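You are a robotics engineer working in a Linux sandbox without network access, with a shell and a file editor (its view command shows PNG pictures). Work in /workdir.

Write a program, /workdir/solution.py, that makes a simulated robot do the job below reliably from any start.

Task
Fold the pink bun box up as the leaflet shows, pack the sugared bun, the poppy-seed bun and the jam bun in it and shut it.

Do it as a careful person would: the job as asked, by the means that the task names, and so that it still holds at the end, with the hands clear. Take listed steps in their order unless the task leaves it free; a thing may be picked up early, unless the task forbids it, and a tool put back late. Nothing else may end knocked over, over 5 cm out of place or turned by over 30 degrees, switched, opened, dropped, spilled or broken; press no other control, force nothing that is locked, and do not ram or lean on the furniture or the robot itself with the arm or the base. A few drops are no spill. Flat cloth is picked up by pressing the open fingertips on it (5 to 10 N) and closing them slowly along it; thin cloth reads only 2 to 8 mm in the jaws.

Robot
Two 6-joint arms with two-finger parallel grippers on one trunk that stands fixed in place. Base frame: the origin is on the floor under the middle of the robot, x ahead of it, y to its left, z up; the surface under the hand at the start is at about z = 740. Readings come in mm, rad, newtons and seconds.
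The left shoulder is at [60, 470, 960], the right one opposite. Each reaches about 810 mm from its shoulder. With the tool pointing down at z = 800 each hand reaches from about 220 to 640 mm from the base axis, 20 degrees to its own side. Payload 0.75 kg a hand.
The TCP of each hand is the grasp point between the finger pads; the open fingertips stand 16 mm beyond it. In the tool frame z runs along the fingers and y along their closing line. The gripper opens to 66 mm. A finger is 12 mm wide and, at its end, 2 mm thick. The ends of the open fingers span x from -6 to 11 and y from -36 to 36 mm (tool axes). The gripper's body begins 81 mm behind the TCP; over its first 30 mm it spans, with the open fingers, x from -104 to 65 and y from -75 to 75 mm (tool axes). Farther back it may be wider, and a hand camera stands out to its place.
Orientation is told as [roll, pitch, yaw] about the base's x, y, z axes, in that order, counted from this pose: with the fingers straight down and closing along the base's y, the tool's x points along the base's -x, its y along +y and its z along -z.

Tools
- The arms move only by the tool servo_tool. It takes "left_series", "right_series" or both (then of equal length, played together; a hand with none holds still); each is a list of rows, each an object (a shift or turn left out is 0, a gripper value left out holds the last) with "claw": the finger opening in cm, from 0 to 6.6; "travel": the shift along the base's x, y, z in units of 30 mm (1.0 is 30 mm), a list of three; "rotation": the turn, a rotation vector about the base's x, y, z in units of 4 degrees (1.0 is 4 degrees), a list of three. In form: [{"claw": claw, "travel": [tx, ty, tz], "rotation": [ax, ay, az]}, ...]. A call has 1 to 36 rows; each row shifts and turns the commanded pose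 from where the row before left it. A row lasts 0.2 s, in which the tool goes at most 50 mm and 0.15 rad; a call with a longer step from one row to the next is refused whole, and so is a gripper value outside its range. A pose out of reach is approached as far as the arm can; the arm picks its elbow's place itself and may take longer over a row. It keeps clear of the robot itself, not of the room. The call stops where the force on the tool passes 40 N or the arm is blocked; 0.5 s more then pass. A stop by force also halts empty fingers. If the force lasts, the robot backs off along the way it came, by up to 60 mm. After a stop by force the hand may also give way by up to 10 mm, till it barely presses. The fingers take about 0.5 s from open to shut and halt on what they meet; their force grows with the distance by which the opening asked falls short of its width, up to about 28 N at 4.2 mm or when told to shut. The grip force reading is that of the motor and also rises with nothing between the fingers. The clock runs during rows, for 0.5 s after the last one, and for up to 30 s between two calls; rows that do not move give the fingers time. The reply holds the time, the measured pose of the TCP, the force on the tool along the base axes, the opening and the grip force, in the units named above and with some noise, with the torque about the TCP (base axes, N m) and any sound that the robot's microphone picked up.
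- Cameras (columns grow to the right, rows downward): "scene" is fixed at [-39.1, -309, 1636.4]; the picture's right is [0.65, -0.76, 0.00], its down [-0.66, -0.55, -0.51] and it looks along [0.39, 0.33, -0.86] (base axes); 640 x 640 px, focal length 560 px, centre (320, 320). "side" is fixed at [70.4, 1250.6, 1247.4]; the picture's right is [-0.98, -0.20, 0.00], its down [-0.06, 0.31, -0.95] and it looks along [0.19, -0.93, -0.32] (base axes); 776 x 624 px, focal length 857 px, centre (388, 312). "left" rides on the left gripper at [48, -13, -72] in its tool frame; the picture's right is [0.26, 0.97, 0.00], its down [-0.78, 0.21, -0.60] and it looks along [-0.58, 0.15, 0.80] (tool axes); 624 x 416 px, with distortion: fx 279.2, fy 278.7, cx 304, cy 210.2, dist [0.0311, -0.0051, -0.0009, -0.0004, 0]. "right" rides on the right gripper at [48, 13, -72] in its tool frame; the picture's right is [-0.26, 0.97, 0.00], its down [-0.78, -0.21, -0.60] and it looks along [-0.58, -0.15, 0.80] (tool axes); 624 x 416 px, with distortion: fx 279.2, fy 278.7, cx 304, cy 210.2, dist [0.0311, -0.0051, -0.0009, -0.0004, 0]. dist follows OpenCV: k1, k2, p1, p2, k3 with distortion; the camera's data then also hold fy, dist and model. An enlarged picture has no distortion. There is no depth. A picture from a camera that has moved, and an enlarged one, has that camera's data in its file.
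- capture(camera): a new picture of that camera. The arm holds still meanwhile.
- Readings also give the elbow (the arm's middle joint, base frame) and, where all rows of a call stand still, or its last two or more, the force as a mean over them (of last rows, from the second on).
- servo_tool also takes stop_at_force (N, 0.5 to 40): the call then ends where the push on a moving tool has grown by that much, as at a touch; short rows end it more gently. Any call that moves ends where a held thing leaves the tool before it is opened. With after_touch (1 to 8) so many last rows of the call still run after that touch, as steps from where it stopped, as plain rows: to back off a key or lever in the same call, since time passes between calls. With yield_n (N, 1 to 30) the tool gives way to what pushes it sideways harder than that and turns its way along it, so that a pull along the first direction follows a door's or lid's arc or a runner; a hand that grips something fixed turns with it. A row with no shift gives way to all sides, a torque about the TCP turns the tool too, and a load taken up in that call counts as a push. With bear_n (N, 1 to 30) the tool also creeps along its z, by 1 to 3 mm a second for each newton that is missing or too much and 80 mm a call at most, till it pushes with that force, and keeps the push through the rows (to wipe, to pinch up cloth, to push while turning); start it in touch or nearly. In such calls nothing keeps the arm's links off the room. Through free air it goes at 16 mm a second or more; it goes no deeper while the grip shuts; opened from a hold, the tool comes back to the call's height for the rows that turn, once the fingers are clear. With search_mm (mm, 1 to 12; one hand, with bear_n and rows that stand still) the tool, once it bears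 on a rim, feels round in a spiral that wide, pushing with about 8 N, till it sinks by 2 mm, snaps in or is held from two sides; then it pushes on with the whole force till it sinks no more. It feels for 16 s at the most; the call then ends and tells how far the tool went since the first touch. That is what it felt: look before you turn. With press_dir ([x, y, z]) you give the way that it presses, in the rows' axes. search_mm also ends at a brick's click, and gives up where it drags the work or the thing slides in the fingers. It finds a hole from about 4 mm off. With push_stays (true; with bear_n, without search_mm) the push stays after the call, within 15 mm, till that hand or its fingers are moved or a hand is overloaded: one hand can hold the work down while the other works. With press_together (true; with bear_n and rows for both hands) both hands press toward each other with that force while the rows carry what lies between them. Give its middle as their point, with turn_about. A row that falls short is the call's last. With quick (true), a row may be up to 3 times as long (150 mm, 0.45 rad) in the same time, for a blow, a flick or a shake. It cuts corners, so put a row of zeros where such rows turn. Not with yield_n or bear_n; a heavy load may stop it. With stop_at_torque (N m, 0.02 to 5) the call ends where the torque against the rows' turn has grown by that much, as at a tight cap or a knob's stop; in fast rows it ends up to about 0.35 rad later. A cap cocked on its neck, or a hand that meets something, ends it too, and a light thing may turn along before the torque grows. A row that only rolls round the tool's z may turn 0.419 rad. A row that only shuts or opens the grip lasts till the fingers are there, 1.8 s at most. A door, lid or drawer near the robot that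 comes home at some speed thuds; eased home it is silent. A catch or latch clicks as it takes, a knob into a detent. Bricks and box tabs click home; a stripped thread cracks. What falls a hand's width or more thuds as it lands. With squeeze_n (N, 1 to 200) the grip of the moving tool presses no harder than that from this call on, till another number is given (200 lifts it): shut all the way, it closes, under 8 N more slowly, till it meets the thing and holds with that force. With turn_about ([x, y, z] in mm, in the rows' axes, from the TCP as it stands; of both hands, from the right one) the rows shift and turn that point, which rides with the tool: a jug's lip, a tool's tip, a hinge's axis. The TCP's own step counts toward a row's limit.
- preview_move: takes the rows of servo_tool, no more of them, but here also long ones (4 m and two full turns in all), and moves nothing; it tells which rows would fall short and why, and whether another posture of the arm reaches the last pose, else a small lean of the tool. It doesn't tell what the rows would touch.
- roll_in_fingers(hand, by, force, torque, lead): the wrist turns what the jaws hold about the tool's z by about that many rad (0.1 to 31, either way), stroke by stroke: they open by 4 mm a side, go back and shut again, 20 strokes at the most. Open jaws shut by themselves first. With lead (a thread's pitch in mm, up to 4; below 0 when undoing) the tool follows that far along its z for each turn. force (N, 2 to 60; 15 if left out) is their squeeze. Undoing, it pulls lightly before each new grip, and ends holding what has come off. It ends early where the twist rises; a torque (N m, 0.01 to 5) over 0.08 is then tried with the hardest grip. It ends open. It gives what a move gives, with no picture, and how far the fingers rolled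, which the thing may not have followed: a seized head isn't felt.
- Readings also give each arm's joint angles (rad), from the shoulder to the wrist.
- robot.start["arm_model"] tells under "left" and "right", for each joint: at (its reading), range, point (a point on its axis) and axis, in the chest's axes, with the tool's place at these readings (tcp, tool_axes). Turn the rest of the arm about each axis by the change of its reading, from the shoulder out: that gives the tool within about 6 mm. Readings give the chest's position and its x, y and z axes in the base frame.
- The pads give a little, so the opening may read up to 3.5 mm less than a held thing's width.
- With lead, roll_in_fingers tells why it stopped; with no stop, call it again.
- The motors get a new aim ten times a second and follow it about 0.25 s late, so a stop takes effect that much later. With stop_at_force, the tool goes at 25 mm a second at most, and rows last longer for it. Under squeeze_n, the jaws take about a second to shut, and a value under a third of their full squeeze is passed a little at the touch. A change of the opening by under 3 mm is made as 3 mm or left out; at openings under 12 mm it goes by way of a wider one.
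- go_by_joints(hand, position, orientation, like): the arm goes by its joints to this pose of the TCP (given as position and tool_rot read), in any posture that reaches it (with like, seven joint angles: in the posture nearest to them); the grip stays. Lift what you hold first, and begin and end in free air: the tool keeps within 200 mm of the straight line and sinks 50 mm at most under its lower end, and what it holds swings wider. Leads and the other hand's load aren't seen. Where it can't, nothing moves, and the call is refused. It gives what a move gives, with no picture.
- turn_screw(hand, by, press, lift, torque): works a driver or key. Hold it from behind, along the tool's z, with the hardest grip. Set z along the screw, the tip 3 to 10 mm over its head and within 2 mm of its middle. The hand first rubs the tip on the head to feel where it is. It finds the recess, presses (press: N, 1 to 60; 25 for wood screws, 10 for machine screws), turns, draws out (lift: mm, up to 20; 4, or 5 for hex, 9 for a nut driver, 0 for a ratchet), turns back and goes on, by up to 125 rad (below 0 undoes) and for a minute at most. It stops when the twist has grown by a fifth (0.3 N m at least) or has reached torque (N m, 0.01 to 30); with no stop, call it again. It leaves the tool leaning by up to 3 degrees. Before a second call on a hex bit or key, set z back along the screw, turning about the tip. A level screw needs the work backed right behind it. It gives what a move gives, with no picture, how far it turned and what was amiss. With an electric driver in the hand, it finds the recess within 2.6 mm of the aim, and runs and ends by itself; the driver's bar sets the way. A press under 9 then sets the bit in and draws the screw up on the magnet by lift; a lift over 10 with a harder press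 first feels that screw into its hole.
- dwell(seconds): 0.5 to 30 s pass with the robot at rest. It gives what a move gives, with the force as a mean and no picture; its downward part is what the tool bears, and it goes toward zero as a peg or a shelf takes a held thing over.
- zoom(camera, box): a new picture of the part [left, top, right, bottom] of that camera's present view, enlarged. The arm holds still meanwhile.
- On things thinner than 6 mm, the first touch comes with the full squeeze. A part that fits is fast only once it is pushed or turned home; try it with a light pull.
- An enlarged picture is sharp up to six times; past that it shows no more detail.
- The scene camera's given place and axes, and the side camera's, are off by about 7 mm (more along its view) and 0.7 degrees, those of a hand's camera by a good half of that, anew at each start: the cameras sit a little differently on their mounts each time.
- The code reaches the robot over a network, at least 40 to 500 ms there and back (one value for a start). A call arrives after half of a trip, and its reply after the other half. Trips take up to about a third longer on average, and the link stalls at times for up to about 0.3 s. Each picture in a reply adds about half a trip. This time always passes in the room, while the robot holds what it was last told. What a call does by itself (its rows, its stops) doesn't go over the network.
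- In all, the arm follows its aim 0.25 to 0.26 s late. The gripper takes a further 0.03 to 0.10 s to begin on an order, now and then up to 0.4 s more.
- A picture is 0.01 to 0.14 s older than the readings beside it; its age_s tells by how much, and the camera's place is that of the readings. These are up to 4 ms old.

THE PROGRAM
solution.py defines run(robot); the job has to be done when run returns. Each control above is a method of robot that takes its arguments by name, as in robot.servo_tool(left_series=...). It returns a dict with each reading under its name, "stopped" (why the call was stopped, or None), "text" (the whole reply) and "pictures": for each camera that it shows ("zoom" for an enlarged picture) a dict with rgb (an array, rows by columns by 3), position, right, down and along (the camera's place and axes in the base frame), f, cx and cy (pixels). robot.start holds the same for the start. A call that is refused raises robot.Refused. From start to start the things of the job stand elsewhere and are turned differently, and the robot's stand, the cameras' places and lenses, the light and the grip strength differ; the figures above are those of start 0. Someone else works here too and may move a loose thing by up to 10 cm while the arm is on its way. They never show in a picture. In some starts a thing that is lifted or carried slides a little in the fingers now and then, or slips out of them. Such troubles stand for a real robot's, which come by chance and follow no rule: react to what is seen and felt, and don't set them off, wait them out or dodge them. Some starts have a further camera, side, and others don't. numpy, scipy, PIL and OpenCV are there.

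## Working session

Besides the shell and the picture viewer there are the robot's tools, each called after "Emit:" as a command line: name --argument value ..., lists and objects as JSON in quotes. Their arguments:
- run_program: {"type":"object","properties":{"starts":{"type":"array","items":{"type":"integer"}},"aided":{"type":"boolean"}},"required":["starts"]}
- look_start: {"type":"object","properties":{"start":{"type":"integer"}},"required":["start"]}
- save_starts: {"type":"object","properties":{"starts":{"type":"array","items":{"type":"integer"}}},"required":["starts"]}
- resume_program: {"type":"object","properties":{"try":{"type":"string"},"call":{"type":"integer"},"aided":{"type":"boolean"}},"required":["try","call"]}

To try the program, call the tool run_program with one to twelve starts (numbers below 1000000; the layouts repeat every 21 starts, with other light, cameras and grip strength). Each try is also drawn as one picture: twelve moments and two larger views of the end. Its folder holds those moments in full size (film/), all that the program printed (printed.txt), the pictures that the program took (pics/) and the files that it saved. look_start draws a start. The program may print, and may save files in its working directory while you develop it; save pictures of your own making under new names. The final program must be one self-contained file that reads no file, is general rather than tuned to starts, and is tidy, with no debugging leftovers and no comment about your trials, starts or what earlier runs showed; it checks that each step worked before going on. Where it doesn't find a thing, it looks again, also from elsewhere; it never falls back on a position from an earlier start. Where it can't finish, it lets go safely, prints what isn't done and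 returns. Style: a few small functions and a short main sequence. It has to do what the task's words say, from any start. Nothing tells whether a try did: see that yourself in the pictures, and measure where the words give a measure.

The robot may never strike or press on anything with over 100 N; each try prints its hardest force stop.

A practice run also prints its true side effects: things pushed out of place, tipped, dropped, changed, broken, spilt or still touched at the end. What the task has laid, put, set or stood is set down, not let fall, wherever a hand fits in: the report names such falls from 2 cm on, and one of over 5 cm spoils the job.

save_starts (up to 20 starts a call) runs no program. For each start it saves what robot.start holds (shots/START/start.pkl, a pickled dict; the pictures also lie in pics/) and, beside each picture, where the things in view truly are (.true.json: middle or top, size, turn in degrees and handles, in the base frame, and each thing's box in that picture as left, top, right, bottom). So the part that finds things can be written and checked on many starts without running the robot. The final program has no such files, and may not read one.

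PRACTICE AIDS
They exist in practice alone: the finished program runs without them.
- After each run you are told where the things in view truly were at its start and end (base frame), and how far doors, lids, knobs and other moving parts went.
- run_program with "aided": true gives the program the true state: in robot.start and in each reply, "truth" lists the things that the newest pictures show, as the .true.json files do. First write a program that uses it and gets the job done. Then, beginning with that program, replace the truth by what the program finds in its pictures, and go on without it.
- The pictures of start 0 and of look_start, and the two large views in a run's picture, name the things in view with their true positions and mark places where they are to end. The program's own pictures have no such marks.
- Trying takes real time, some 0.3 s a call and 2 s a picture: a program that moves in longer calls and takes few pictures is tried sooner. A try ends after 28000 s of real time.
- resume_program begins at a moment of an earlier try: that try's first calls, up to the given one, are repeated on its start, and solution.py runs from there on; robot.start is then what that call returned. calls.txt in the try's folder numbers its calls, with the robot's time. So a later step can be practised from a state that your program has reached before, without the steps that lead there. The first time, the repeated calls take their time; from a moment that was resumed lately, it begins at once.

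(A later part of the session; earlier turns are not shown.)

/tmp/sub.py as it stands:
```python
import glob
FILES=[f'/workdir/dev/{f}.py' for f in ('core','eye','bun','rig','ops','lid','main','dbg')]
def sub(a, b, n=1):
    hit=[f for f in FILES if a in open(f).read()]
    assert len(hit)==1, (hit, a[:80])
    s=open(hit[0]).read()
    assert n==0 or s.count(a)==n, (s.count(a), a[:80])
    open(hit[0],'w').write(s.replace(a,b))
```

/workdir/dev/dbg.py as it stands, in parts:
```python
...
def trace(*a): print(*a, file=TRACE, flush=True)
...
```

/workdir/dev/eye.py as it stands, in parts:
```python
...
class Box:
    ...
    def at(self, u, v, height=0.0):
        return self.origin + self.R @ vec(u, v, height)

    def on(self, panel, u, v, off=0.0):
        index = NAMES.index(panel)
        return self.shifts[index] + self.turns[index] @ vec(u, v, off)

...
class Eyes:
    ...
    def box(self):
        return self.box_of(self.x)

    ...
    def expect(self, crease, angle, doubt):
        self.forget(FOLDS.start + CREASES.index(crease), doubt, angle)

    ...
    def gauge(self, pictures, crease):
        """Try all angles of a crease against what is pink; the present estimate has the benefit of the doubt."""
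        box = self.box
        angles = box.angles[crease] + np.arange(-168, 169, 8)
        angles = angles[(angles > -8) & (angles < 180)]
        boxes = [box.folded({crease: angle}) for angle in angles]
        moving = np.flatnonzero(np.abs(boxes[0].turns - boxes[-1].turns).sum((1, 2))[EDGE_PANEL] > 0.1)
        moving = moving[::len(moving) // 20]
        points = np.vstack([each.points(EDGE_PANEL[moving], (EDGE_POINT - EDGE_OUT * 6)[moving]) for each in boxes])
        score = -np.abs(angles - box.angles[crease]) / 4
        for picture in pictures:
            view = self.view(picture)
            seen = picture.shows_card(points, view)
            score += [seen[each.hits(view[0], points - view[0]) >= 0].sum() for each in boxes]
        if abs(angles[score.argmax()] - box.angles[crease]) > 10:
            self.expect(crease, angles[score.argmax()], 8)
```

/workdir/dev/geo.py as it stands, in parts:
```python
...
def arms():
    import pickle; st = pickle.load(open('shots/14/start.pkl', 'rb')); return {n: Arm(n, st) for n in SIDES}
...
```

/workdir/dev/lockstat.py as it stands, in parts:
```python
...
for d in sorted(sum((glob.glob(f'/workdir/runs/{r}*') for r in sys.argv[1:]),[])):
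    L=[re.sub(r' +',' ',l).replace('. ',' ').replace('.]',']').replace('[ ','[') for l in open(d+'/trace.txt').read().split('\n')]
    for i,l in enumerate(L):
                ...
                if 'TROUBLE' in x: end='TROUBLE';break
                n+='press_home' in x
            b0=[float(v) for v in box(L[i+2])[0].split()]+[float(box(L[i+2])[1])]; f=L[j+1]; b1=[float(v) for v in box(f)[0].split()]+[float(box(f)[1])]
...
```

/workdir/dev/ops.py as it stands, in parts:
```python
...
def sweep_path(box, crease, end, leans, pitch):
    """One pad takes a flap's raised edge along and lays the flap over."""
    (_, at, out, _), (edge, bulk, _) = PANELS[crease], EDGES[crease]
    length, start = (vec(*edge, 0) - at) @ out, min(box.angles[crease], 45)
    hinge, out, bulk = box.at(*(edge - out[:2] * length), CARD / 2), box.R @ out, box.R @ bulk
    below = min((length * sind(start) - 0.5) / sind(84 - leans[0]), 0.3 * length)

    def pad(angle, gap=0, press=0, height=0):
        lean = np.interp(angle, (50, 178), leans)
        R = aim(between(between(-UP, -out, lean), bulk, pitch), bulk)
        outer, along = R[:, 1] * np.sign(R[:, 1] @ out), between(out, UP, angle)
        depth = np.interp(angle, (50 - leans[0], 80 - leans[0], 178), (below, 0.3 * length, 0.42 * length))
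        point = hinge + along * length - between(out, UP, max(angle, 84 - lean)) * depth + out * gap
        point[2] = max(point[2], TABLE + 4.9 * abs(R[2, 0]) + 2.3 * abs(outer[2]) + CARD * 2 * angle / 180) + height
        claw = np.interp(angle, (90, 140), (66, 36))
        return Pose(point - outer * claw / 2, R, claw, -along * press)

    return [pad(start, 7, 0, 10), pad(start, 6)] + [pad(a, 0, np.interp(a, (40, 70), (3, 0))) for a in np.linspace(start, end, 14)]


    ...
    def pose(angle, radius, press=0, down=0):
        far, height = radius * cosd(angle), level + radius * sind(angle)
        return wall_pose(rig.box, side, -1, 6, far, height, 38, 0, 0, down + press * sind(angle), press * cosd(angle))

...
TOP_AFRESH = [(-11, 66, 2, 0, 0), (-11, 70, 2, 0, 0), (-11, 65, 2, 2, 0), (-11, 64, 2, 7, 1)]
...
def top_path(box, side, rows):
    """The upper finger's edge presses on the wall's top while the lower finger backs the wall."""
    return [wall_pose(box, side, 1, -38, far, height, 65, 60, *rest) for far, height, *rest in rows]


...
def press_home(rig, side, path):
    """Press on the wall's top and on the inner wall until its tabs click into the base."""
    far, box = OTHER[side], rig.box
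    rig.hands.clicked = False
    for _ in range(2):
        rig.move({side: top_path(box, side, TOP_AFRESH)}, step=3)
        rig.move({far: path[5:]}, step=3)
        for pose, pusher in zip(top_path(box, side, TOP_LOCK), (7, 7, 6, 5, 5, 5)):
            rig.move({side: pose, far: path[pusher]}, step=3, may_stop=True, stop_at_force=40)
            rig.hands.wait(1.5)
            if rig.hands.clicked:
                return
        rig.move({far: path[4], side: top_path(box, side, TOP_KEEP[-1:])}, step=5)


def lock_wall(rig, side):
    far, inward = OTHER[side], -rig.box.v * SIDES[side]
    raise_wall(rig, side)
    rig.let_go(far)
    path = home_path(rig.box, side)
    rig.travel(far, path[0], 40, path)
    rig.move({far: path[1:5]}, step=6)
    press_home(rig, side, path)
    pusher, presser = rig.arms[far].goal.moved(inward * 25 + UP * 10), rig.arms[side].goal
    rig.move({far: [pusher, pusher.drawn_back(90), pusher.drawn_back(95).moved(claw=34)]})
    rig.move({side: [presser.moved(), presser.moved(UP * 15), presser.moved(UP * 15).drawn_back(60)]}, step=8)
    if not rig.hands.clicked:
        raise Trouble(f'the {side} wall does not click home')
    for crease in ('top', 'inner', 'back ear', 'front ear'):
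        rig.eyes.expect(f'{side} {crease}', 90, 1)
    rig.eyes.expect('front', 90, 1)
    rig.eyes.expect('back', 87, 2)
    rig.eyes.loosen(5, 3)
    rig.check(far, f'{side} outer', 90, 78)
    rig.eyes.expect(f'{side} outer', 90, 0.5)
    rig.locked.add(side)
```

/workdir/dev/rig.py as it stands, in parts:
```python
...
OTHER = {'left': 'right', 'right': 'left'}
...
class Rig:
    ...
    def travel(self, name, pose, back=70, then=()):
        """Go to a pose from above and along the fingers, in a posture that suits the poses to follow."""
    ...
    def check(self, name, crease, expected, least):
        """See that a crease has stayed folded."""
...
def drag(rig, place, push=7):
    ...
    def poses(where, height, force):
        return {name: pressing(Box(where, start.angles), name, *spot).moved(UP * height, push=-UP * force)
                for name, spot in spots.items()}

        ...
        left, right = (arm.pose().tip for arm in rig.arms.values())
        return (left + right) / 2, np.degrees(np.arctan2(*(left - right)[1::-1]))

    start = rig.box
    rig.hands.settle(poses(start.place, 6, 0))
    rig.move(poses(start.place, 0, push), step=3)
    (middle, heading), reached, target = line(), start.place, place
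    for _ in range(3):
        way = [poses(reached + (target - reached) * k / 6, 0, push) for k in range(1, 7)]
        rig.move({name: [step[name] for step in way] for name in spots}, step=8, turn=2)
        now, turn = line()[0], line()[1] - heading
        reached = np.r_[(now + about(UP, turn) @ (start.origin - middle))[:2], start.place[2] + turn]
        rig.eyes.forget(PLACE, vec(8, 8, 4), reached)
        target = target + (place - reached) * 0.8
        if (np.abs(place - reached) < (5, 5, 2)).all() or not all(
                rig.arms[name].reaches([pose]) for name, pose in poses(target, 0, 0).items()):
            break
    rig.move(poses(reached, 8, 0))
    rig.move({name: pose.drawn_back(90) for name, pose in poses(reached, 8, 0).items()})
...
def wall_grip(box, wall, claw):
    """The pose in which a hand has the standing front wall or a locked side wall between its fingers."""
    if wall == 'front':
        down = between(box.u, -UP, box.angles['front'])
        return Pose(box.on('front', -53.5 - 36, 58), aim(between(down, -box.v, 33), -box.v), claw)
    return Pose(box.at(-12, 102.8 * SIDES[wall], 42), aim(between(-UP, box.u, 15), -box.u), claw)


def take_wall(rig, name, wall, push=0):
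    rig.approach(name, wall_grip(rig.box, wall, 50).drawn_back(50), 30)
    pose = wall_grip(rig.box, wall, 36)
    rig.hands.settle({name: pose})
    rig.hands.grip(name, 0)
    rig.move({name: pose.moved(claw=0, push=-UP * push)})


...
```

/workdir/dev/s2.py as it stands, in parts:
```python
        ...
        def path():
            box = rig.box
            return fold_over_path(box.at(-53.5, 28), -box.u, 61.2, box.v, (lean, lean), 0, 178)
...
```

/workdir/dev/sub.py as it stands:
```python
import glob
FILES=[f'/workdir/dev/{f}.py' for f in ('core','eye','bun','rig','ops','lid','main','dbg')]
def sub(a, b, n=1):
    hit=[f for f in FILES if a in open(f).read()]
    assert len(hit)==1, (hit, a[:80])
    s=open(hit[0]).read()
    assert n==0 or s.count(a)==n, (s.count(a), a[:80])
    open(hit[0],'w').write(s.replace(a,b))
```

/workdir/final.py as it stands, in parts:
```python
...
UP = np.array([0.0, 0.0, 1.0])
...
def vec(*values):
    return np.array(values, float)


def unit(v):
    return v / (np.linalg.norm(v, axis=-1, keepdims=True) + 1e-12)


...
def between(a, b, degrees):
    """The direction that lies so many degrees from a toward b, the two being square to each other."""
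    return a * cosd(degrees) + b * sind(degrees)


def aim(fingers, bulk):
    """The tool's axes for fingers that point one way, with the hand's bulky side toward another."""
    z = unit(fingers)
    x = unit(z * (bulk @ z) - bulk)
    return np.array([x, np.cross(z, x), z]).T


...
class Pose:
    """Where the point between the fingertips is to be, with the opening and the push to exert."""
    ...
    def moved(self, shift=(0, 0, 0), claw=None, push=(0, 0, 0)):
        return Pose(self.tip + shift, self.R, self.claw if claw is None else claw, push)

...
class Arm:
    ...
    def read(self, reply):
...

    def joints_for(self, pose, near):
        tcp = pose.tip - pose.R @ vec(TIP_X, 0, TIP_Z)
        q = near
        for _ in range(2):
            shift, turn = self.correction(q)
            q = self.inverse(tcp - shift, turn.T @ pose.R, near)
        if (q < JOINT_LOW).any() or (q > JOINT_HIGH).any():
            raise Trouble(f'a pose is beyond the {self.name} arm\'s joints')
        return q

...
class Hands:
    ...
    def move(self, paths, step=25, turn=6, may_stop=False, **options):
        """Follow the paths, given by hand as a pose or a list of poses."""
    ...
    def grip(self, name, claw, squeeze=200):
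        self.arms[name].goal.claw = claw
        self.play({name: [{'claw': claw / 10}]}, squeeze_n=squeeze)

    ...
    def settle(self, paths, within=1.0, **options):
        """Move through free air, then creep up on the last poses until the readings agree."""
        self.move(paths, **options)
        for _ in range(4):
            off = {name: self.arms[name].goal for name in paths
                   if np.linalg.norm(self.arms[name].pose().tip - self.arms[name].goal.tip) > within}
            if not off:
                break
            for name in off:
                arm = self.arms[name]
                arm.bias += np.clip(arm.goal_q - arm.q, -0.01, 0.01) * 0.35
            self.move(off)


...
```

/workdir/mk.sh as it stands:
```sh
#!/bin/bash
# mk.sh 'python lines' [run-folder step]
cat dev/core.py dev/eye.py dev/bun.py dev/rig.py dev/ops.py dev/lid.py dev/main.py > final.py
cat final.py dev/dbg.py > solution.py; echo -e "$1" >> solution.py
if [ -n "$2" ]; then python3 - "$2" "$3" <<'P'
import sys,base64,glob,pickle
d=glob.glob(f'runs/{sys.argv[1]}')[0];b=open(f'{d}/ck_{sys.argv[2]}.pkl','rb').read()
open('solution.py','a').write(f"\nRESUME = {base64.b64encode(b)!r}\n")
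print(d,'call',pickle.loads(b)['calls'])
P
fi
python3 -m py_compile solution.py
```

```bash
cd /workdir && python3 - <<'E'
exec(open('/workdir/dev/sub.py').read())
# 1
sub("""    if wall == 'front':
        down = between(box.u, -UP, box.angles['front'])
        return Pose(box.on('front', -53.5 - 36, 58), aim(between(down, -box.v, 33), -box.v), claw)
""","""    if wall == 'front':
        return Pose(box.at(-53, 58, 37), aim(between(between(box.u, -UP, 91), -box.v, 33), -box.v), claw)
""")
sub("""    pose = wall_grip(rig.box, wall, 36)
    rig.hands.settle({name: pose})
    rig.hands.grip(name, 0)
    rig.move({name: pose.moved(claw=0, push=-UP * push)})
""","""    pose = wall_grip(rig.box, wall, 42)
    rig.hands.settle({name: pose})
    rig.hands.grip(name, 0)
    rig.move({name: pose.moved(claw=0, push=-UP * push)})
    if wall == 'front':
        rig.eyes.expect('front', 90, 1.5)
""")
# 2
sub("length, start = (vec(*edge, 0) - at) @ out, min(box.angles[crease], 45)","length, start = (vec(*edge, 0) - at) @ out, min(box.angles[crease] * 0.75, 45)")
sub("return [pad(start, 7, 0, 10), pad(start, 6)] + [pad(a, 0,","return [pad(start, 13, 0, 10), pad(start, 12)] + [pad(a, 0,")
# 3
sub("angles = angles[(angles > -8) & (angles < 180)]","angles = angles[(angles > -8) & (angles < 128)]")
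# 4
sub("""    def joints_for(self, pose, near):""","""    def lag(self):
        return np.linalg.norm(self.pose().tip - self.goal.tip)

    def joints_for(self, pose, near):""")
sub("""            off = {name: self.arms[name].goal for name in paths
                   if np.linalg.norm(self.arms[name].pose().tip - self.arms[name].goal.tip) > within}
""","""            off = {name: self.arms[name].goal for name in paths if self.arms[name].lag() > within}
""")
sub("""    far, box = OTHER[side], rig.box
    rig.hands.clicked = False
    for _ in range(2):
        rig.move({side: top_path(box, side, TOP_AFRESH)}, step=3)
""","""    far, box = OTHER[side], rig.box
    rig.hands.clicked = False
    for _ in range(2):
        if rig.arms[far].lag() > 8:
            return
        rig.move({side: top_path(box, side, TOP_AFRESH)}, step=3)
""")
sub("""            if rig.hands.clicked:
                return
        rig.move({far: path[4]""","""            if rig.hands.clicked or max(arm.lag() for arm in rig.arms.values()) > 12:
                return
        rig.move({far: path[4]""")
sub("""    rig.travel(far, path[0], 40, path)
    rig.move({far: path[1:5]}, step=6)
""","""    rig.travel(far, path[0], 40, path)
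    if not rig.locked:
        rig.check('scene', 'back', 84, 72)
    rig.move({far: path[1:5]}, step=6)
""")
# 5
sub("""        way = [poses(reached + (target - reached) * k / 6, 0, push) for k in range(1, 7)]
        rig.move({name: [step[name] for step in way] for name in spots}, step=8, turn=2)
""","""        way = [poses(reached + (target - reached) * k / 6, 0, push) for k in range(7)]
        pulls = {name: unit(way[-1][name].tip - way[0][name].tip) * push * 0.5 for name in spots}
        rig.move({name: [step[name].moved(push=pulls[name] - UP * push) for step in way[1:]] for name in spots}, step=8, turn=2)
""")
E
grep -n "def gauge" -A8 dev/eye.py | head -20; python3 dev/lockstat.py 092 | head -50
```

```text
334:    def gauge(self, pictures, crease):
335-        """Try all angles of a crease against what is pink; the present estimate has the benefit of the doubt."""
336-        box = self.box
337-        angles = box.angles[crease] + np.arange(-168, 169, 8)
338-        angles = angles[(angles > -8) & (angles < 128)]
339-        boxes = [box.folded({crease: angle}) for angle in angles]
340-        moving = np.flatnonzero(np.abs(boxes[0].turns - boxes[-1].turns).sum((1, 2))[EDGE_PANEL] > 0.1)
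341-        moving = moving[::len(moving) // 20]
342-        points = np.vstack([each.points(EDGE_PANEL[moving], (EDGE_POINT - EDGE_OUT * 6)[moving]) for each in boxes])
92_start105 r fr 87 bk 88 bend 93/61 84/63 entry 77/83 t0 off[0 1 -2] afresh 64/97 slid [-5, 1, 0, 2] click 5
92_start105 l fr 90 bk 86 bend 74/103 70/92 entry 64/96 t0 off[0 -2 -1] afresh 55/105 slid [-3, 0, 0, 0] click 3
92_start106 r fr 89 bk 89 bend 83/52 74/59 entry 66/95 t2 off[3 0 0] afresh 57/103 slid [-9, -2, 0, 4] click 14
92_start106 l fr 90 bk 86 bend 75/99 73/92 entry 73/92 t0 off[-0 -1 -0] afresh 64/96 slid [-1, -1, 0, -1] click 2
92_start108 r fr 77 bk 90 bend 16/97 13/102 entry 29/116 t0 off[10 1 11] afresh 33/113 slid [10, -9, 0, -1] TROUBLE 18
92_start109 r fr 88 bk 89 bend 73/104 66/92 entry 60/102 t0 off[1 1 0] afresh 54/107 slid [-2, 0, 0, 1] click 5
92_start109 l fr 91 bk 86 bend 75/99 68/92 entry 64/98 t0 off[0 -0 -1] afresh 61/103 slid [-4, -3, 0, -1] click 3
92_start110 r fr 88 bk 88 bend 83/88 75/71 entry 68/94 t1 off[2 -1 1] afresh 56/104 slid [-8, -2, 0, 3] click 6
92_start110 l fr 91 bk 86 bend 75/99 73/88 entry 71/90 t0 off[2 0 1] afresh 57/103 slid [-1, 0, 0, -1] click 3
92_start115 r fr 88 bk 89 bend 82/90 73/78 entry 63/97 t0 off[0 1 1] afresh 57/102 slid [-3, -1, 0, 1] click 5
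92_start115 l fr 91 bk 86 bend 77/98 68/76 entry 67/94 t1 off[0 0 1] afresh 60/100 slid [-6, 0, 0, -3] click 3
92_start116 r fr 83 bk 91 bend 83/60 71/67 entry 63/97 t0 off[2 1 0] afresh 59/103 slid [-1, 0, 0, 1] click 5
92_start116 l fr 90 bk 86 bend 76/98 71/78 entry 67/95 t1 off[1 -1 -2] afresh 63/98 slid [-6, 1, 0, -3] click 3
92_start124 r fr 76 bk 89 bend 18/92 13/98 entry 26/113 t0 off[13 4 13] afresh 30/114 slid [16, -8, 0, -2] TROUBLE 1
```

```bash
cd /workdir && python3 - <<'E'
exec(open('/workdir/dev/sub.py').read())
sub("""    if not rig.locked:
        rig.check('scene', 'back', 84, 72)
""","")
import re,glob,numpy as np
for d in sorted(glob.glob('runs/09[12]*')):
    m=[]
    for l in open(d+'/trace.txt'):
        if 'press_home' in l:
            o=[np.linalg.norm([float(x) for x in s.split()]) for s in re.findall(r'off\[([^\]]*)\]',l)]
            m.append(max(o))
    print(d,' '.join(f'{x:.0f}' for x in m))
E
```

```text
runs/091_start10 3 3 4 4 1 0 3
runs/091_start11 3 4 3 3 4 3 4 2 4
runs/091_start17 2 4 3 3 5 4 2 0 2 3
runs/091_start19 3 3 2 3 6 5 2 4 3 4
runs/091_start3 4 5 4 6 8 4 4 4 6 6 4 6 5 7 5 5 5 8 2 3 4 6 10 5 4 4 6 4 2 4 6 7 6 1 1 2 3 4 4 4 0 5 5 3 4 4 6 5 5 0 5 2 0 5
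runs/091_start8 2 3 3 4 7 5 4 2 5 4
runs/092_start105 4 2 2 3 6 4 2 4 4
runs/092_start106 4 5 4 4 6 4 4 6 7 6 3 6 6 7 7 3 2 3
runs/092_start108 9 27 27 27 22 20 20 20 16 14 4 28 29 30 30 30 30 26
runs/092_start109 1 6 3 3 4 6 1 2 3 4
runs/092_start110 2 4 2 3 5 4 1 3 3 5
runs/092_start115 3 3 3 4 6 6 3 2 4 4
runs/092_start116 3 5 2 3 3 4 3 4 5Traceback (most recent call last):
  File "<stdin>", line 11, in <module>
ValueError: max() iterable argument is empty
```

```bash
cd /workdir && ./mk.sh 'MAX_TROUBLES = 7'
```

```text
(no output)
```

Emit:
run_program --starts '[129,145,132,133,135,138,139,140,141,142,144,146]' --aided true

```text
start 129: the program ran to its end; ended at 1633 s after 887 calls; force stops 0; side effects: none; picture: runs/093_start129/film.png
truly, at the start (base frame, mm): pink bun box middle [382.0, 265.0, 741.0], turned -87.0 degrees; sugared bun middle [379.0, -98.0, 762.0], turned 72.0 degrees; pink bun box inside top [386.0, 265.0, 742.0], turned -87.0 degrees; poppy-seed bun middle [460.0, -124.0, 762.0], turned 142.0 degrees; jam bun middle [541.0, -149.0, 762.0], turned -148.0 degrees; bun platter middle [460.0, -124.0, 745.0], turned -108.0 degrees; pink bun box back wall middle [466.0, 269.0, 741.0], turned to -0.0 degrees (shut 90.0, open 0.0); pink bun box left back ear middle [459.0, 396.0, 741.0], turned to 0.0 degrees (shut 90.0, open 0.0); pink bun box left outer wall middle [375.0, 402.0, 741.0], turned to -0.0 degrees (shut 90.0, open 0.0); pink bun box right inner wall middle [391.0, 62.0, 741.0], turned to 0.0 degrees (shut 90.0, open 0.0); pink bun box lid middle [550.0, 273.0, 741.0], turned to -0.0 degrees (shut 90.0, open 0.0); pink bun box left wall top middle [374.0, 435.0, 741.0], turned to 0.0 degrees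 (shut 90.0, open 0.0); pink bun box left lid wing middle [545.0, 394.0, 741.0], turned to 0.0 degrees (shut 90.0, open 0.0); pink bun box front wall middle [298.0, 261.0, 741.0], turned to 0.0 degrees (shut 90.0, open 0.0); pink bun box left front ear middle [293.0, 388.0, 741.0], turned to -0.0 degrees (shut 90.0, open 0.0); pink bun box left inner wall middle [372.0, 468.0, 741.0], turned to 0.0 degrees (shut 90.0, open 0.0)
truly, at the end (base frame, mm): pink bun box middle [353.0, 50.0, 741.0], turned -97.0 degrees; sugared bun middle [380.0, 108.0, 754.0], turned 65.0 degrees; pink bun box inside top [357.0, 50.0, 742.0], turned -97.0 degrees; poppy-seed bun middle [366.0, -8.0, 754.0], turned 136.0 degrees; jam bun middle [355.0, 52.0, 754.0], turned -158.0 degrees; kefir jar lid middle [420.0, -432.0, 747.0], turned 90.0 degrees; kefir jar lid middle [420.0, -510.0, 747.0], turned 90.0 degrees; pink bun box left wall top middle [365.0, 153.0, 803.0], turned to 84.9 degrees (shut 90.0, open 0.0); kefir jar lid middle [502.0, -432.0, 747.0], turned 90.0 degrees; pink bun box left front ear middle [335.0, 157.0, 771.0], turned to 89.5 degrees (shut 90.0, open 0.0); kefir jar lid middle [420.0, -588.0, 747.0], turned 90.0 degrees; pink bun box left outer wall middle [365.0, 155.0, 772.0], turned to 89.6 degrees (shut 90.0, open 0.0); pink bun box left inner wall middle [364.0, 150.0, 773.0], turned to 94.4 degrees (shut 90.0, open 0.0); pink bun box left lid wing middle [364.0, 145.0, 778.0], turned to 95.7 degrees (shut 90.0, open 0.0); kefir jar lid middle [502.0, -510.0, 747.0], turned 90.0 degrees; pink bun box left back ear middle [394.0, 150.0, 770.0], turned to 89.5 degrees (shut 90.0, open 0.0)
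truly, parts that move: pink bun box back wall turns from 90 (shut) to 0 (open) degrees: -0 at the start, -0.1 to 91.2 on the way, 91.1 at the end; pink bun box left back ear turns from 90 (shut) to 0 (open) degrees: 0 at the start, 0 to 168.4 on the way, 89.5 at the end; pink bun box left outer wall turns from 90 (shut) to 0 (open) degrees: -0 at the start, -0.4 to 90.5 on the way, 89.6 at the end; pink bun box right inner wall turns from 90 (shut) to 0 (open) degrees: 0 at the start, -0.4 to 155.6 on the way, 89.7 at the end; pink bun box lid turns from 90 (shut) to 0 (open) degrees: -0 at the start, -4.3 to 91.1 on the way, 91.1 at the end; pink bun box left wall top turns from 90 (shut) to 0 (open) degrees: 0 at the start, -0.2 to 88.3 on the way, 84.9 at the end; pink bun box left lid wing turns from 90 (shut) to 0 (open) degrees: 0 at the start, 0 to 166.5 on the way, 95.7 at the end; pink bun box front wall turns from 90 (shut) to 0 (open) degrees: 0 at the start, 0 to 151.3 on the way, 89.3 at the end

start 145: the program ran to its end; ended at 1416 s after 766 calls; force stops 0; side effects: none; picture: runs/093_start145/film.png
truly, at the start (base frame, mm): pink bun box middle [432.0, 194.0, 741.0], turned -78.0 degrees; sugared bun middle [607.0, -232.0, 762.0], turned 172.0 degrees; pink bun box inside top [436.0, 195.0, 742.0], turned -78.0 degrees; poppy-seed bun middle [619.0, -148.0, 762.0], turned -118.0 degrees; jam bun middle [631.0, -64.0, 762.0], turned -48.0 degrees; pink bun box front wall middle [349.0, 176.0, 741.0], turned to 0.0 degrees (shut 90.0, open 0.0); pink bun box right front ear middle [377.0, 52.0, 741.0], turned to -0.0 degrees (shut 90.0, open 0.0); pink bun box left front ear middle [324.0, 301.0, 741.0], turned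 to -0.0 degrees (shut 90.0, open 0.0); pink bun box right outer wall middle [461.0, 60.0, 741.0], turned to -0.0 degrees (shut 90.0, open 0.0); pink bun box right wall top middle [468.0, 27.0, 741.0], turned to 0.0 degrees (shut 90.0, open 0.0); pink bun box left outer wall middle [403.0, 328.0, 741.0], turned to -0.0 degrees (shut 90.0, open 0.0); pink bun box back wall middle [514.0, 212.0, 741.0], turned to -0.0 degrees (shut 90.0, open 0.0); pink bun box right inner wall middle [475.0, -5.0, 741.0], turned to 0.0 degrees (shut 90.0, open 0.0); pink bun box right back ear middle [539.0, 87.0, 741.0], turned to 0.0 degrees (shut 90.0, open 0.0); pink bun box left wall top middle [396.0, 360.0, 741.0], turned to 0.0 degrees (shut 90.0, open 0.0); pink bun box left back ear middle [486.0, 335.0, 741.0], turned to 0.0 degrees (shut 90.0, open 0.0)
truly, at the end (base frame, mm): pink bun box middle [359.0, 50.0, 741.0], turned -96.0 degrees; sugared bun middle [386.0, 105.0, 754.0], turned 158.0 degrees; pink bun box inside top [363.0, 49.0, 742.0], turned -96.0 degrees; poppy-seed bun middle [370.0, -11.0, 754.0], turned -146.0 degrees; jam bun middle [354.0, 49.0, 754.0], turned -76.0 degrees; pink bun box left wall top middle [370.0, 153.0, 803.0], turned to 85.7 degrees (shut 90.0, open 0.0); pink bun box left front ear middle [340.0, 156.0, 771.0], turned to 89.5 degrees (shut 90.0, open 0.0); pink bun box left outer wall middle [371.0, 155.0, 772.0], turned to 89.6 degrees (shut 90.0, open 0.0); pink bun box left inner wall middle [370.0, 150.0, 773.0], turned to 93.6 degrees (shut 90.0, open 0.0); pink bun box left lid wing middle [369.0, 144.0, 778.0], turned to 97.5 degrees (shut 90.0, open 0.0); kefir jar lid middle [520.0, -482.0, 747.0], turned 90.0 degrees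; pink bun box left back ear middle [399.0, 149.0, 770.0], turned to 89.5 degrees (shut 90.0, open 0.0); checked towel middle [469.0, 622.0, 760.0], its own corners [[439.0, 691.0, 741.0], [563.0, 641.0, 741.0], [585.0, 547.0, 741.0], [366.0, 602.0, 742.0]], 22% lying open; kefir jar lid middle [520.0, -560.0, 747.0], turned 90.0 degrees; pink bun box right wall top middle [348.0, -54.0, 803.0], turned to 89.4 degrees (shut 90.0, open 0.0); pink bun box lid middle [359.0, 50.0, 801.0], turned to 91.0 degrees (shut 90.0, open 0.0)
truly, parts that move: pink bun box front wall turns from 90 (shut) to 0 (open) degrees: 0 at the start, 0 to 149.6 on the way, 89.2 at the end; pink bun box right front ear turns from 90 (shut) to 0 (open) degrees: -0 at the start, -27.7 to 167.8 on the way, 89.5 at the end; pink bun box left front ear turns from 90 (shut) to 0 (open) degrees: -0 at the start, -27.7 to 172 on the way, 89.5 at the end; pink bun box right outer wall turns from 90 (shut) to 0 (open) degrees: -0 at the start, -0.1 to 90.1 on the way, 89.6 at the end; pink bun box right wall top turns from 90 (shut) to 0 (open) degrees: 0 at the start, -0.1 to 98.9 on the way, 89.4 at the end; pink bun box left outer wall turns from 90 (shut) to 0 (open) degrees: -0 at the start, -0.3 to 90.6 on the way, 89.6 at the end; pink bun box back wall turns from 90 (shut) to 0 (open) degrees: -0 at the start, -0.1 to 91.2 on the way, 91.2 at the end; pink bun box right inner wall turns from 90 (shut) to 0 (open) degrees: 0 at the start, -0.7 to 155.8 on the way, 90 at the end

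start 132: the program ran to its end; ended at 1345 s after 758 calls; force stops 0; side effects: none; picture: runs/093_start132/film.png
truly, at the start (base frame, mm): pink bun box middle [376.0, 36.0, 741.0], turned -103.0 degrees; sugared bun middle [561.0, -217.0, 762.0], turned -29.0 degrees; pink bun box inside top [380.0, 35.0, 742.0], turned -103.0 degrees; poppy-seed bun middle [520.0, -292.0, 762.0], turned 41.0 degrees; jam bun middle [479.0, -367.0, 762.0], turned 111.0 degrees; pink bun box front wall middle [294.0, 55.0, 741.0], turned to 0.0 degrees (shut 90.0, open 0.0); bun platter middle [520.0, -292.0, 745.0], turned 151.0 degrees; pink bun box right front ear middle [267.0, -69.0, 741.0], turned to -0.0 degrees (shut 90.0, open 0.0); pink bun box left front ear middle [323.0, 178.0, 741.0], turned to -0.0 degrees (shut 90.0, open 0.0); pink bun box right outer wall middle [346.0, -97.0, 741.0], turned to -0.0 degrees (shut 90.0, open 0.0); pink bun box back wall middle [458.0, 18.0, 741.0], turned to -0.0 degrees (shut 90.0, open 0.0); pink bun box right wall top middle [338.0, -130.0, 741.0], turned to 0.0 degrees (shut 90.0, open 0.0); pink bun box left outer wall middle [406.0, 170.0, 741.0], turned to -0.0 degrees (shut 90.0, open 0.0); pink bun box right back ear middle [429.0, -106.0, 741.0], turned to 0.0 degrees (shut 90.0, open 0.0); pink bun box right inner wall middle [331.0, -162.0, 741.0], turned to 0.0 degrees (shut 90.0, open 0.0); pink bun box left wall top middle [413.0, 202.0, 741.0], turned to 0.0 degrees (shut 90.0, open 0.0)
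truly, at the end (base frame, mm): pink bun box middle [356.0, 48.0, 741.0], turned -94.0 degrees; sugared bun middle [379.0, 106.0, 754.0], turned -48.0 degrees; pink bun box inside top [360.0, 48.0, 742.0], turned -94.0 degrees; poppy-seed bun middle [371.0, -13.0, 754.0], turned 97.0 degrees; jam bun middle [356.0, 46.0, 754.0], turned 99.0 degrees; checked towel middle [419.0, 522.0, 760.0], its own corners [[389.0, 591.0, 741.0], [513.0, 541.0, 741.0], [535.0, 447.0, 741.0], [316.0, 502.0, 742.0]], 22% lying open; pink bun box left wall top middle [364.0, 151.0, 803.0], turned to 86.1 degrees (shut 90.0, open 0.0); pink bun box left front ear middle [334.0, 154.0, 771.0], turned to 89.5 degrees (shut 90.0, open 0.0); pink bun box left outer wall middle [364.0, 154.0, 772.0], turned to 89.6 degrees (shut 90.0, open 0.0); pink bun box left inner wall middle [364.0, 149.0, 773.0], turned to 93.2 degrees (shut 90.0, open 0.0); pink bun box left lid wing middle [363.0, 143.0, 778.0], turned to 96.1 degrees (shut 90.0, open 0.0); pink bun box left back ear middle [393.0, 149.0, 770.0], turned to 89.5 degrees (shut 90.0, open 0.0); kefir jar lid middle [470.0, -582.0, 747.0], turned 90.0 degrees; bun platter middle [520.0, -292.0, 745.0], turned 151.0 degrees; pink bun box right wall top middle [348.0, -55.0, 803.0], turned to 89.2 degrees (shut 90.0, open 0.0); kefir jar lid middle [470.0, -660.0, 747.0], turned 90.0 degrees
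truly, parts that move: pink bun box front wall turns from 90 (shut) to 0 (open) degrees: 0 at the start, 0 to 149.5 on the way, 89.2 at the end; pink bun box right front ear turns from 90 (shut) to 0 (open) degrees: -0 at the start, -27.7 to 169.4 on the way, 89.5 at the end; pink bun box left front ear turns from 90 (shut) to 0 (open) degrees: -0 at the start, -27.7 to 172 on the way, 89.5 at the end; pink bun box right outer wall turns from 90 (shut) to 0 (open) degrees: -0 at the start, -0.1 to 90.5 on the way, 89.6 at the end; pink bun box back wall turns from 90 (shut) to 0 (open) degrees: -0 at the start, -0.1 to 91.2 on the way, 91.2 at the end; pink bun box right wall top turns from 90 (shut) to 0 (open) degrees: 0 at the start, -0.1 to 91.2 on the way, 89.2 at the end; pink bun box left outer wall turns from 90 (shut) to 0 (open) degrees: -0 at the start, -0.4 to 90.5 on the way, 89.6 at the end; pink bun box right back ear turns from 90 (shut) to 0 (open) degrees: 0 at the start, 0 to 167.8 on the way, 89.5 at the end

start 133: the program ran to its end; ended at 298 s after 207 calls; force stops 0; side effects: bb plate was pushed out of place; picture: runs/093_start133/film.png
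truly, at the start (base frame, mm): pink bun box middle [310.0, 30.0, 741.0], turned -107.0 degrees; sugared bun middle [400.0, -179.0, 763.0], turned 73.0 degrees; pink bun box inside top [314.0, 28.0, 742.0], turned -107.0 degrees; poppy-seed bun middle [482.0, -204.0, 763.0], turned 143.0 degrees; jam bun middle [563.0, -228.0, 763.0], turned -147.0 degrees; pink bun box left outer wall middle [351.0, 160.0, 741.0], turned to -0.0 degrees (shut 90.0, open 0.0); kefir jar lid middle [452.0, -532.0, 747.0], turned 90.0 degrees; pink bun box left back ear middle [427.0, 126.0, 741.0], turned to -0.0 degrees (shut 90.0, open 0.0); pink bun box back wall middle [391.0, 4.0, 741.0], turned to 0.0 degrees (shut 90.0, open 0.0); pink bun box left wall top middle [361.0, 192.0, 741.0], turned to -0.0 degrees (shut 90.0, open 0.0); pink bun box left front ear middle [269.0, 176.0, 741.0], turned to 0.0 degrees (shut 90.0, open 0.0); kefir jar lid middle [370.0, -532.0, 747.0], turned 90.0 degrees; pink bun box front wall middle [229.0, 55.0, 741.0], turned to 0.0 degrees (shut 90.0, open 0.0); pink bun box left inner wall middle [370.0, 224.0, 741.0], turned to -0.0 degrees (shut 90.0, open 0.0); bun platter middle [482.0, -203.0, 746.0], turned -107.0 degrees; pink bun box left lid wing middle [507.0, 95.0, 741.0], turned to -0.0 degrees (shut 90.0, open 0.0)
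truly, at the end (base frame, mm): pink bun box middle [379.0, 175.0, 741.0], turned -109.0 degrees; sugared bun middle [464.0, -23.0, 764.0], turned 41.0 degrees; pink bun box inside top [383.0, 173.0, 742.0], turned -109.0 degrees; poppy-seed bun middle [521.0, -86.0, 763.0], turned 111.0 degrees; jam bun middle [577.0, -150.0, 763.0], turned -180.0 degrees; pink bun box left front ear middle [341.0, 322.0, 741.0], turned to 0.2 degrees (shut 90.0, open 0.0); checked towel middle [319.0, 572.0, 760.0], its own corners [[289.0, 641.0, 741.0], [413.0, 591.0, 741.0], [435.0, 497.0, 741.0], [216.0, 552.0, 742.0]], 22% lying open; kefir jar lid middle [370.0, -532.0, 747.0], turned 90.0 degrees; pink bun box left wall top middle [434.0, 336.0, 741.0], turned to 0.2 degrees (shut 90.0, open 0.0); pink bun box left inner wall middle [444.0, 367.0, 741.0], turned to 0.1 degrees (shut 90.0, open 0.0); pink bun box left outer wall middle [423.0, 304.0, 741.0], turned to 0.0 degrees (shut 90.0, open 0.0); pink bun box front wall middle [299.0, 202.0, 741.0], turned to 0.2 degrees (shut 90.0, open 0.0); kefir jar lid middle [452.0, -532.0, 747.0], turned 90.0 degrees; kefir jar lid middle [370.0, -610.0, 747.0], turned 90.0 degrees; pink bun box left back ear middle [498.0, 268.0, 741.0], turned to 0.0 degrees (shut 90.0, open 0.0); kefir jar lid middle [452.0, -610.0, 747.0], turned 90.0 degrees
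truly, parts that move: pink bun box left outer wall turns from 90 (shut) to 0 (open) degrees: -0 at the start, -0 to 0.1 on the way, 0 at the end; pink bun box left back ear turns from 90 (shut) to 0 (open) degrees: -0 at the start, -0 to -0 on the way, 0 at the end; pink bun box back wall turns from 90 (shut) to 0 (open) degrees: 0 at the start, 0 to 0.1 on the way, 0.1 at the end; pink bun box left wall top turns from 90 (shut) to 0 (open) degrees: -0 at the start, -0 to 0.3 on the way, 0.2 at the end; pink bun box left front ear turns from 90 (shut) to 0 (open) degrees: 0 at the start, 0 to 0.2 on the way, 0.2 at the end; pink bun box front wall turns from 90 (shut) to 0 (open) degrees: 0 at the start, 0 to 0.2 on the way, 0.2 at the end; pink bun box left inner wall turns from 90 (shut) to 0 (open) degrees: -0 at the start, -0 to 0.1 on the way, 0.1 at the end; pink bun box left lid wing turns from 90 (shut) to 0 (open) degrees: -0 at the start, -0 to -0 on the way, 0 at the end

start 135: the program ran to its end; ended at 725 s after 461 calls; force stops 0; side effects: none; picture: runs/093_start135/film.png
truly, at the start (base frame, mm): pink bun box middle [327.0, 122.0, 741.0], turned -122.0 degrees; sugared bun middle [576.0, -245.0, 762.0], turned -92.0 degrees; pink bun box inside top [330.0, 119.0, 742.0], turned -122.0 degrees; poppy-seed bun middle [491.0, -243.0, 762.0], turned -22.0 degrees; jam bun middle [406.0, -240.0, 762.0], turned 48.0 degrees; pink bun box back wall middle [399.0, 77.0, 741.0], turned to -0.0 degrees (shut 90.0, open 0.0); pink bun box right back ear middle [330.0, -30.0, 741.0], turned to 0.0 degrees (shut 90.0, open 0.0); pink bun box right outer wall middle [254.0, 5.0, 741.0], turned to -0.0 degrees (shut 90.0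, open 0.0); pink bun box front wall middle [256.0, 166.0, 741.0], turned to 0.0 degrees (shut 90.0, open 0.0); bun platter middle [491.0, -243.0, 745.0], turned 88.0 degrees; pink bun box lid middle [469.0, 32.0, 741.0], turned to -0.0 degrees (shut 90.0, open 0.0); pink bun box right lid wing middle [406.0, -70.0, 741.0], turned to 0.0 degrees (shut 90.0, open 0.0); pink bun box right wall top middle [237.0, -23.0, 741.0], turned to 0.0 degrees (shut 90.0, open 0.0); pink bun box left back ear middle [465.0, 185.0, 741.0], turned to 0.0 degrees (shut 90.0, open 0.0); pink bun box right front ear middle [190.0, 58.0, 741.0], turned to -0.0 degrees (shut 90.0, open 0.0); pink bun box left outer wall middle [400.0, 238.0, 741.0], turned to -0.0 degrees (shut 90.0, open 0.0)
truly, at the end (base frame, mm): pink bun box middle [343.0, 199.0, 768.0], turned -87.0 degrees; sugared bun middle [576.0, -245.0, 762.0], turned -92.0 degrees; pink bun box inside top [346.0, 199.0, 767.0], turned -87.0 degrees; poppy-seed bun middle [491.0, -243.0, 762.0], turned -22.0 degrees; jam bun middle [406.0, -240.0, 762.0], turned 48.0 degrees; pink bun box left front ear middle [296.0, 323.0, 825.0], turned to -13.0 degrees (shut 90.0, open 0.0); pink bun box left inner wall middle [332.0, 402.0, 769.0], turned to -0.0 degrees (shut 90.0, open 0.0); pink bun box left wall top middle [333.0, 369.0, 769.0], turned to -0.0 degrees (shut 90.0, open 0.0); pink bun box left outer wall middle [335.0, 336.0, 768.0], turned to 0.3 degrees (shut 90.0, open 0.0); pink bun box front wall middle [308.0, 197.0, 824.0], turned to 81.5 degrees (shut 90.0, open 0.0); checked towel middle [318.0, 521.0, 761.0], its own corners [[289.0, 591.0, 741.0], [413.0, 542.0, 741.0], [422.0, 423.0, 741.0], [216.0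, 502.0, 742.0]], 22% lying open; pink bun box left back ear middle [412.0, 307.0, 765.0], turned to 88.0 degrees (shut 90.0, open 0.0); kefir jar lid middle [370.0, -582.0, 747.0], turned 90.0 degrees; pink bun box left lid wing middle [497.0, 329.0, 741.0], turned to 0.3 degrees (shut 90.0, open 0.0); pink bun box back wall middle [420.0, 203.0, 741.0], turned to 31.2 degrees (shut 90.0, open 0.0); pink bun box right front ear middle [335.0, 94.0, 814.0], turned to 87.5 degrees (shut 90.0, open 0.0)
truly, parts that move: pink bun box back wall turns from 90 (shut) to 0 (open) degrees: -0 at the start, -0.1 to 83.1 on the way, 31.2 at the end; pink bun box right back ear turns from 90 (shut) to 0 (open) degrees: 0 at the start, 0 to 167.9 on the way, 92.7 at the end; pink bun box right outer wall turns from 90 (shut) to 0 (open) degrees: -0 at the start, -0.1 to 76.5 on the way, 37.2 at the end; pink bun box front wall turns from 90 (shut) to 0 (open) degrees: 0 at the start, 0 to 150.7 on the way, 81.5 at the end; pink bun box lid turns from 90 (shut) to 0 (open) degrees: -0 at the start, -0.7 to 0.2 on the way, -0.7 at the end; pink bun box right lid wing turns from 90 (shut) to 0 (open) degrees: 0 at the start, 0 to 0.3 on the way, 0.2 at the end; pink bun box right wall top turns from 90 (shut) to 0 (open) degrees: 0 at the start, -0.2 to 21.8 on the way, 9.4 at the end; pink bun box left back ear turns from 90 (shut) to 0 (open) degrees: 0 at the start, 0 to 164.7 on the way, 88 at the end

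start 138: the program ran to its end; ended at 152 s after 120 calls; force stops 0; side effects: none; picture: runs/093_start138/film.png
truly, at the start (base frame, mm): pink bun box middle [281.0, 60.0, 741.0], turned -56.0 degrees; sugared bun middle [431.0, -313.0, 762.0], turned 52.0 degrees; pink bun box inside top [284.0, 62.0, 742.0], turned -56.0 degrees; poppy-seed bun middle [498.0, -365.0, 762.0], turned 122.0 degrees; jam bun middle [565.0, -417.0, 762.0], turned -168.0 degrees; bun platter middle [498.0, -365.0, 745.0], turned -128.0 degrees; pink bun box front wall middle [211.0, 13.0, 741.0], turned to 0.0 degrees (shut 90.0, open 0.0); pink bun box right outer wall middle [358.0, -53.0, 741.0], turned to -0.0 degrees (shut 90.0, open 0.0); pink bun box back wall middle [351.0, 107.0, 741.0], turned to -0.0 degrees (shut 90.0, open 0.0); pink bun box right front ear middle [283.0, -91.0, 741.0], turned to -0.0 degrees (shut 90.0, open 0.0); pink bun box right wall top middle [376.0, -81.0, 741.0], turned to 0.0 degrees (shut 90.0, open 0.0); pink bun box right back ear middle [421.0, 1.0, 741.0], turned to 0.0 degrees (shut 90.0, open 0.0); pink bun box right inner wall middle [394.0, -108.0, 741.0], turned to 0.0 degrees (shut 90.0, open 0.0); pink bun box left outer wall middle [204.0, 174.0, 741.0], turned to -0.0 degrees (shut 90.0, open 0.0); pink bun box left front ear middle [141.0, 119.0, 741.0], turned to -0.0 degrees (shut 90.0, open 0.0); pink bun box lid middle [420.0, 154.0, 741.0], turned to -0.0 degrees (shut 90.0, open 0.0)
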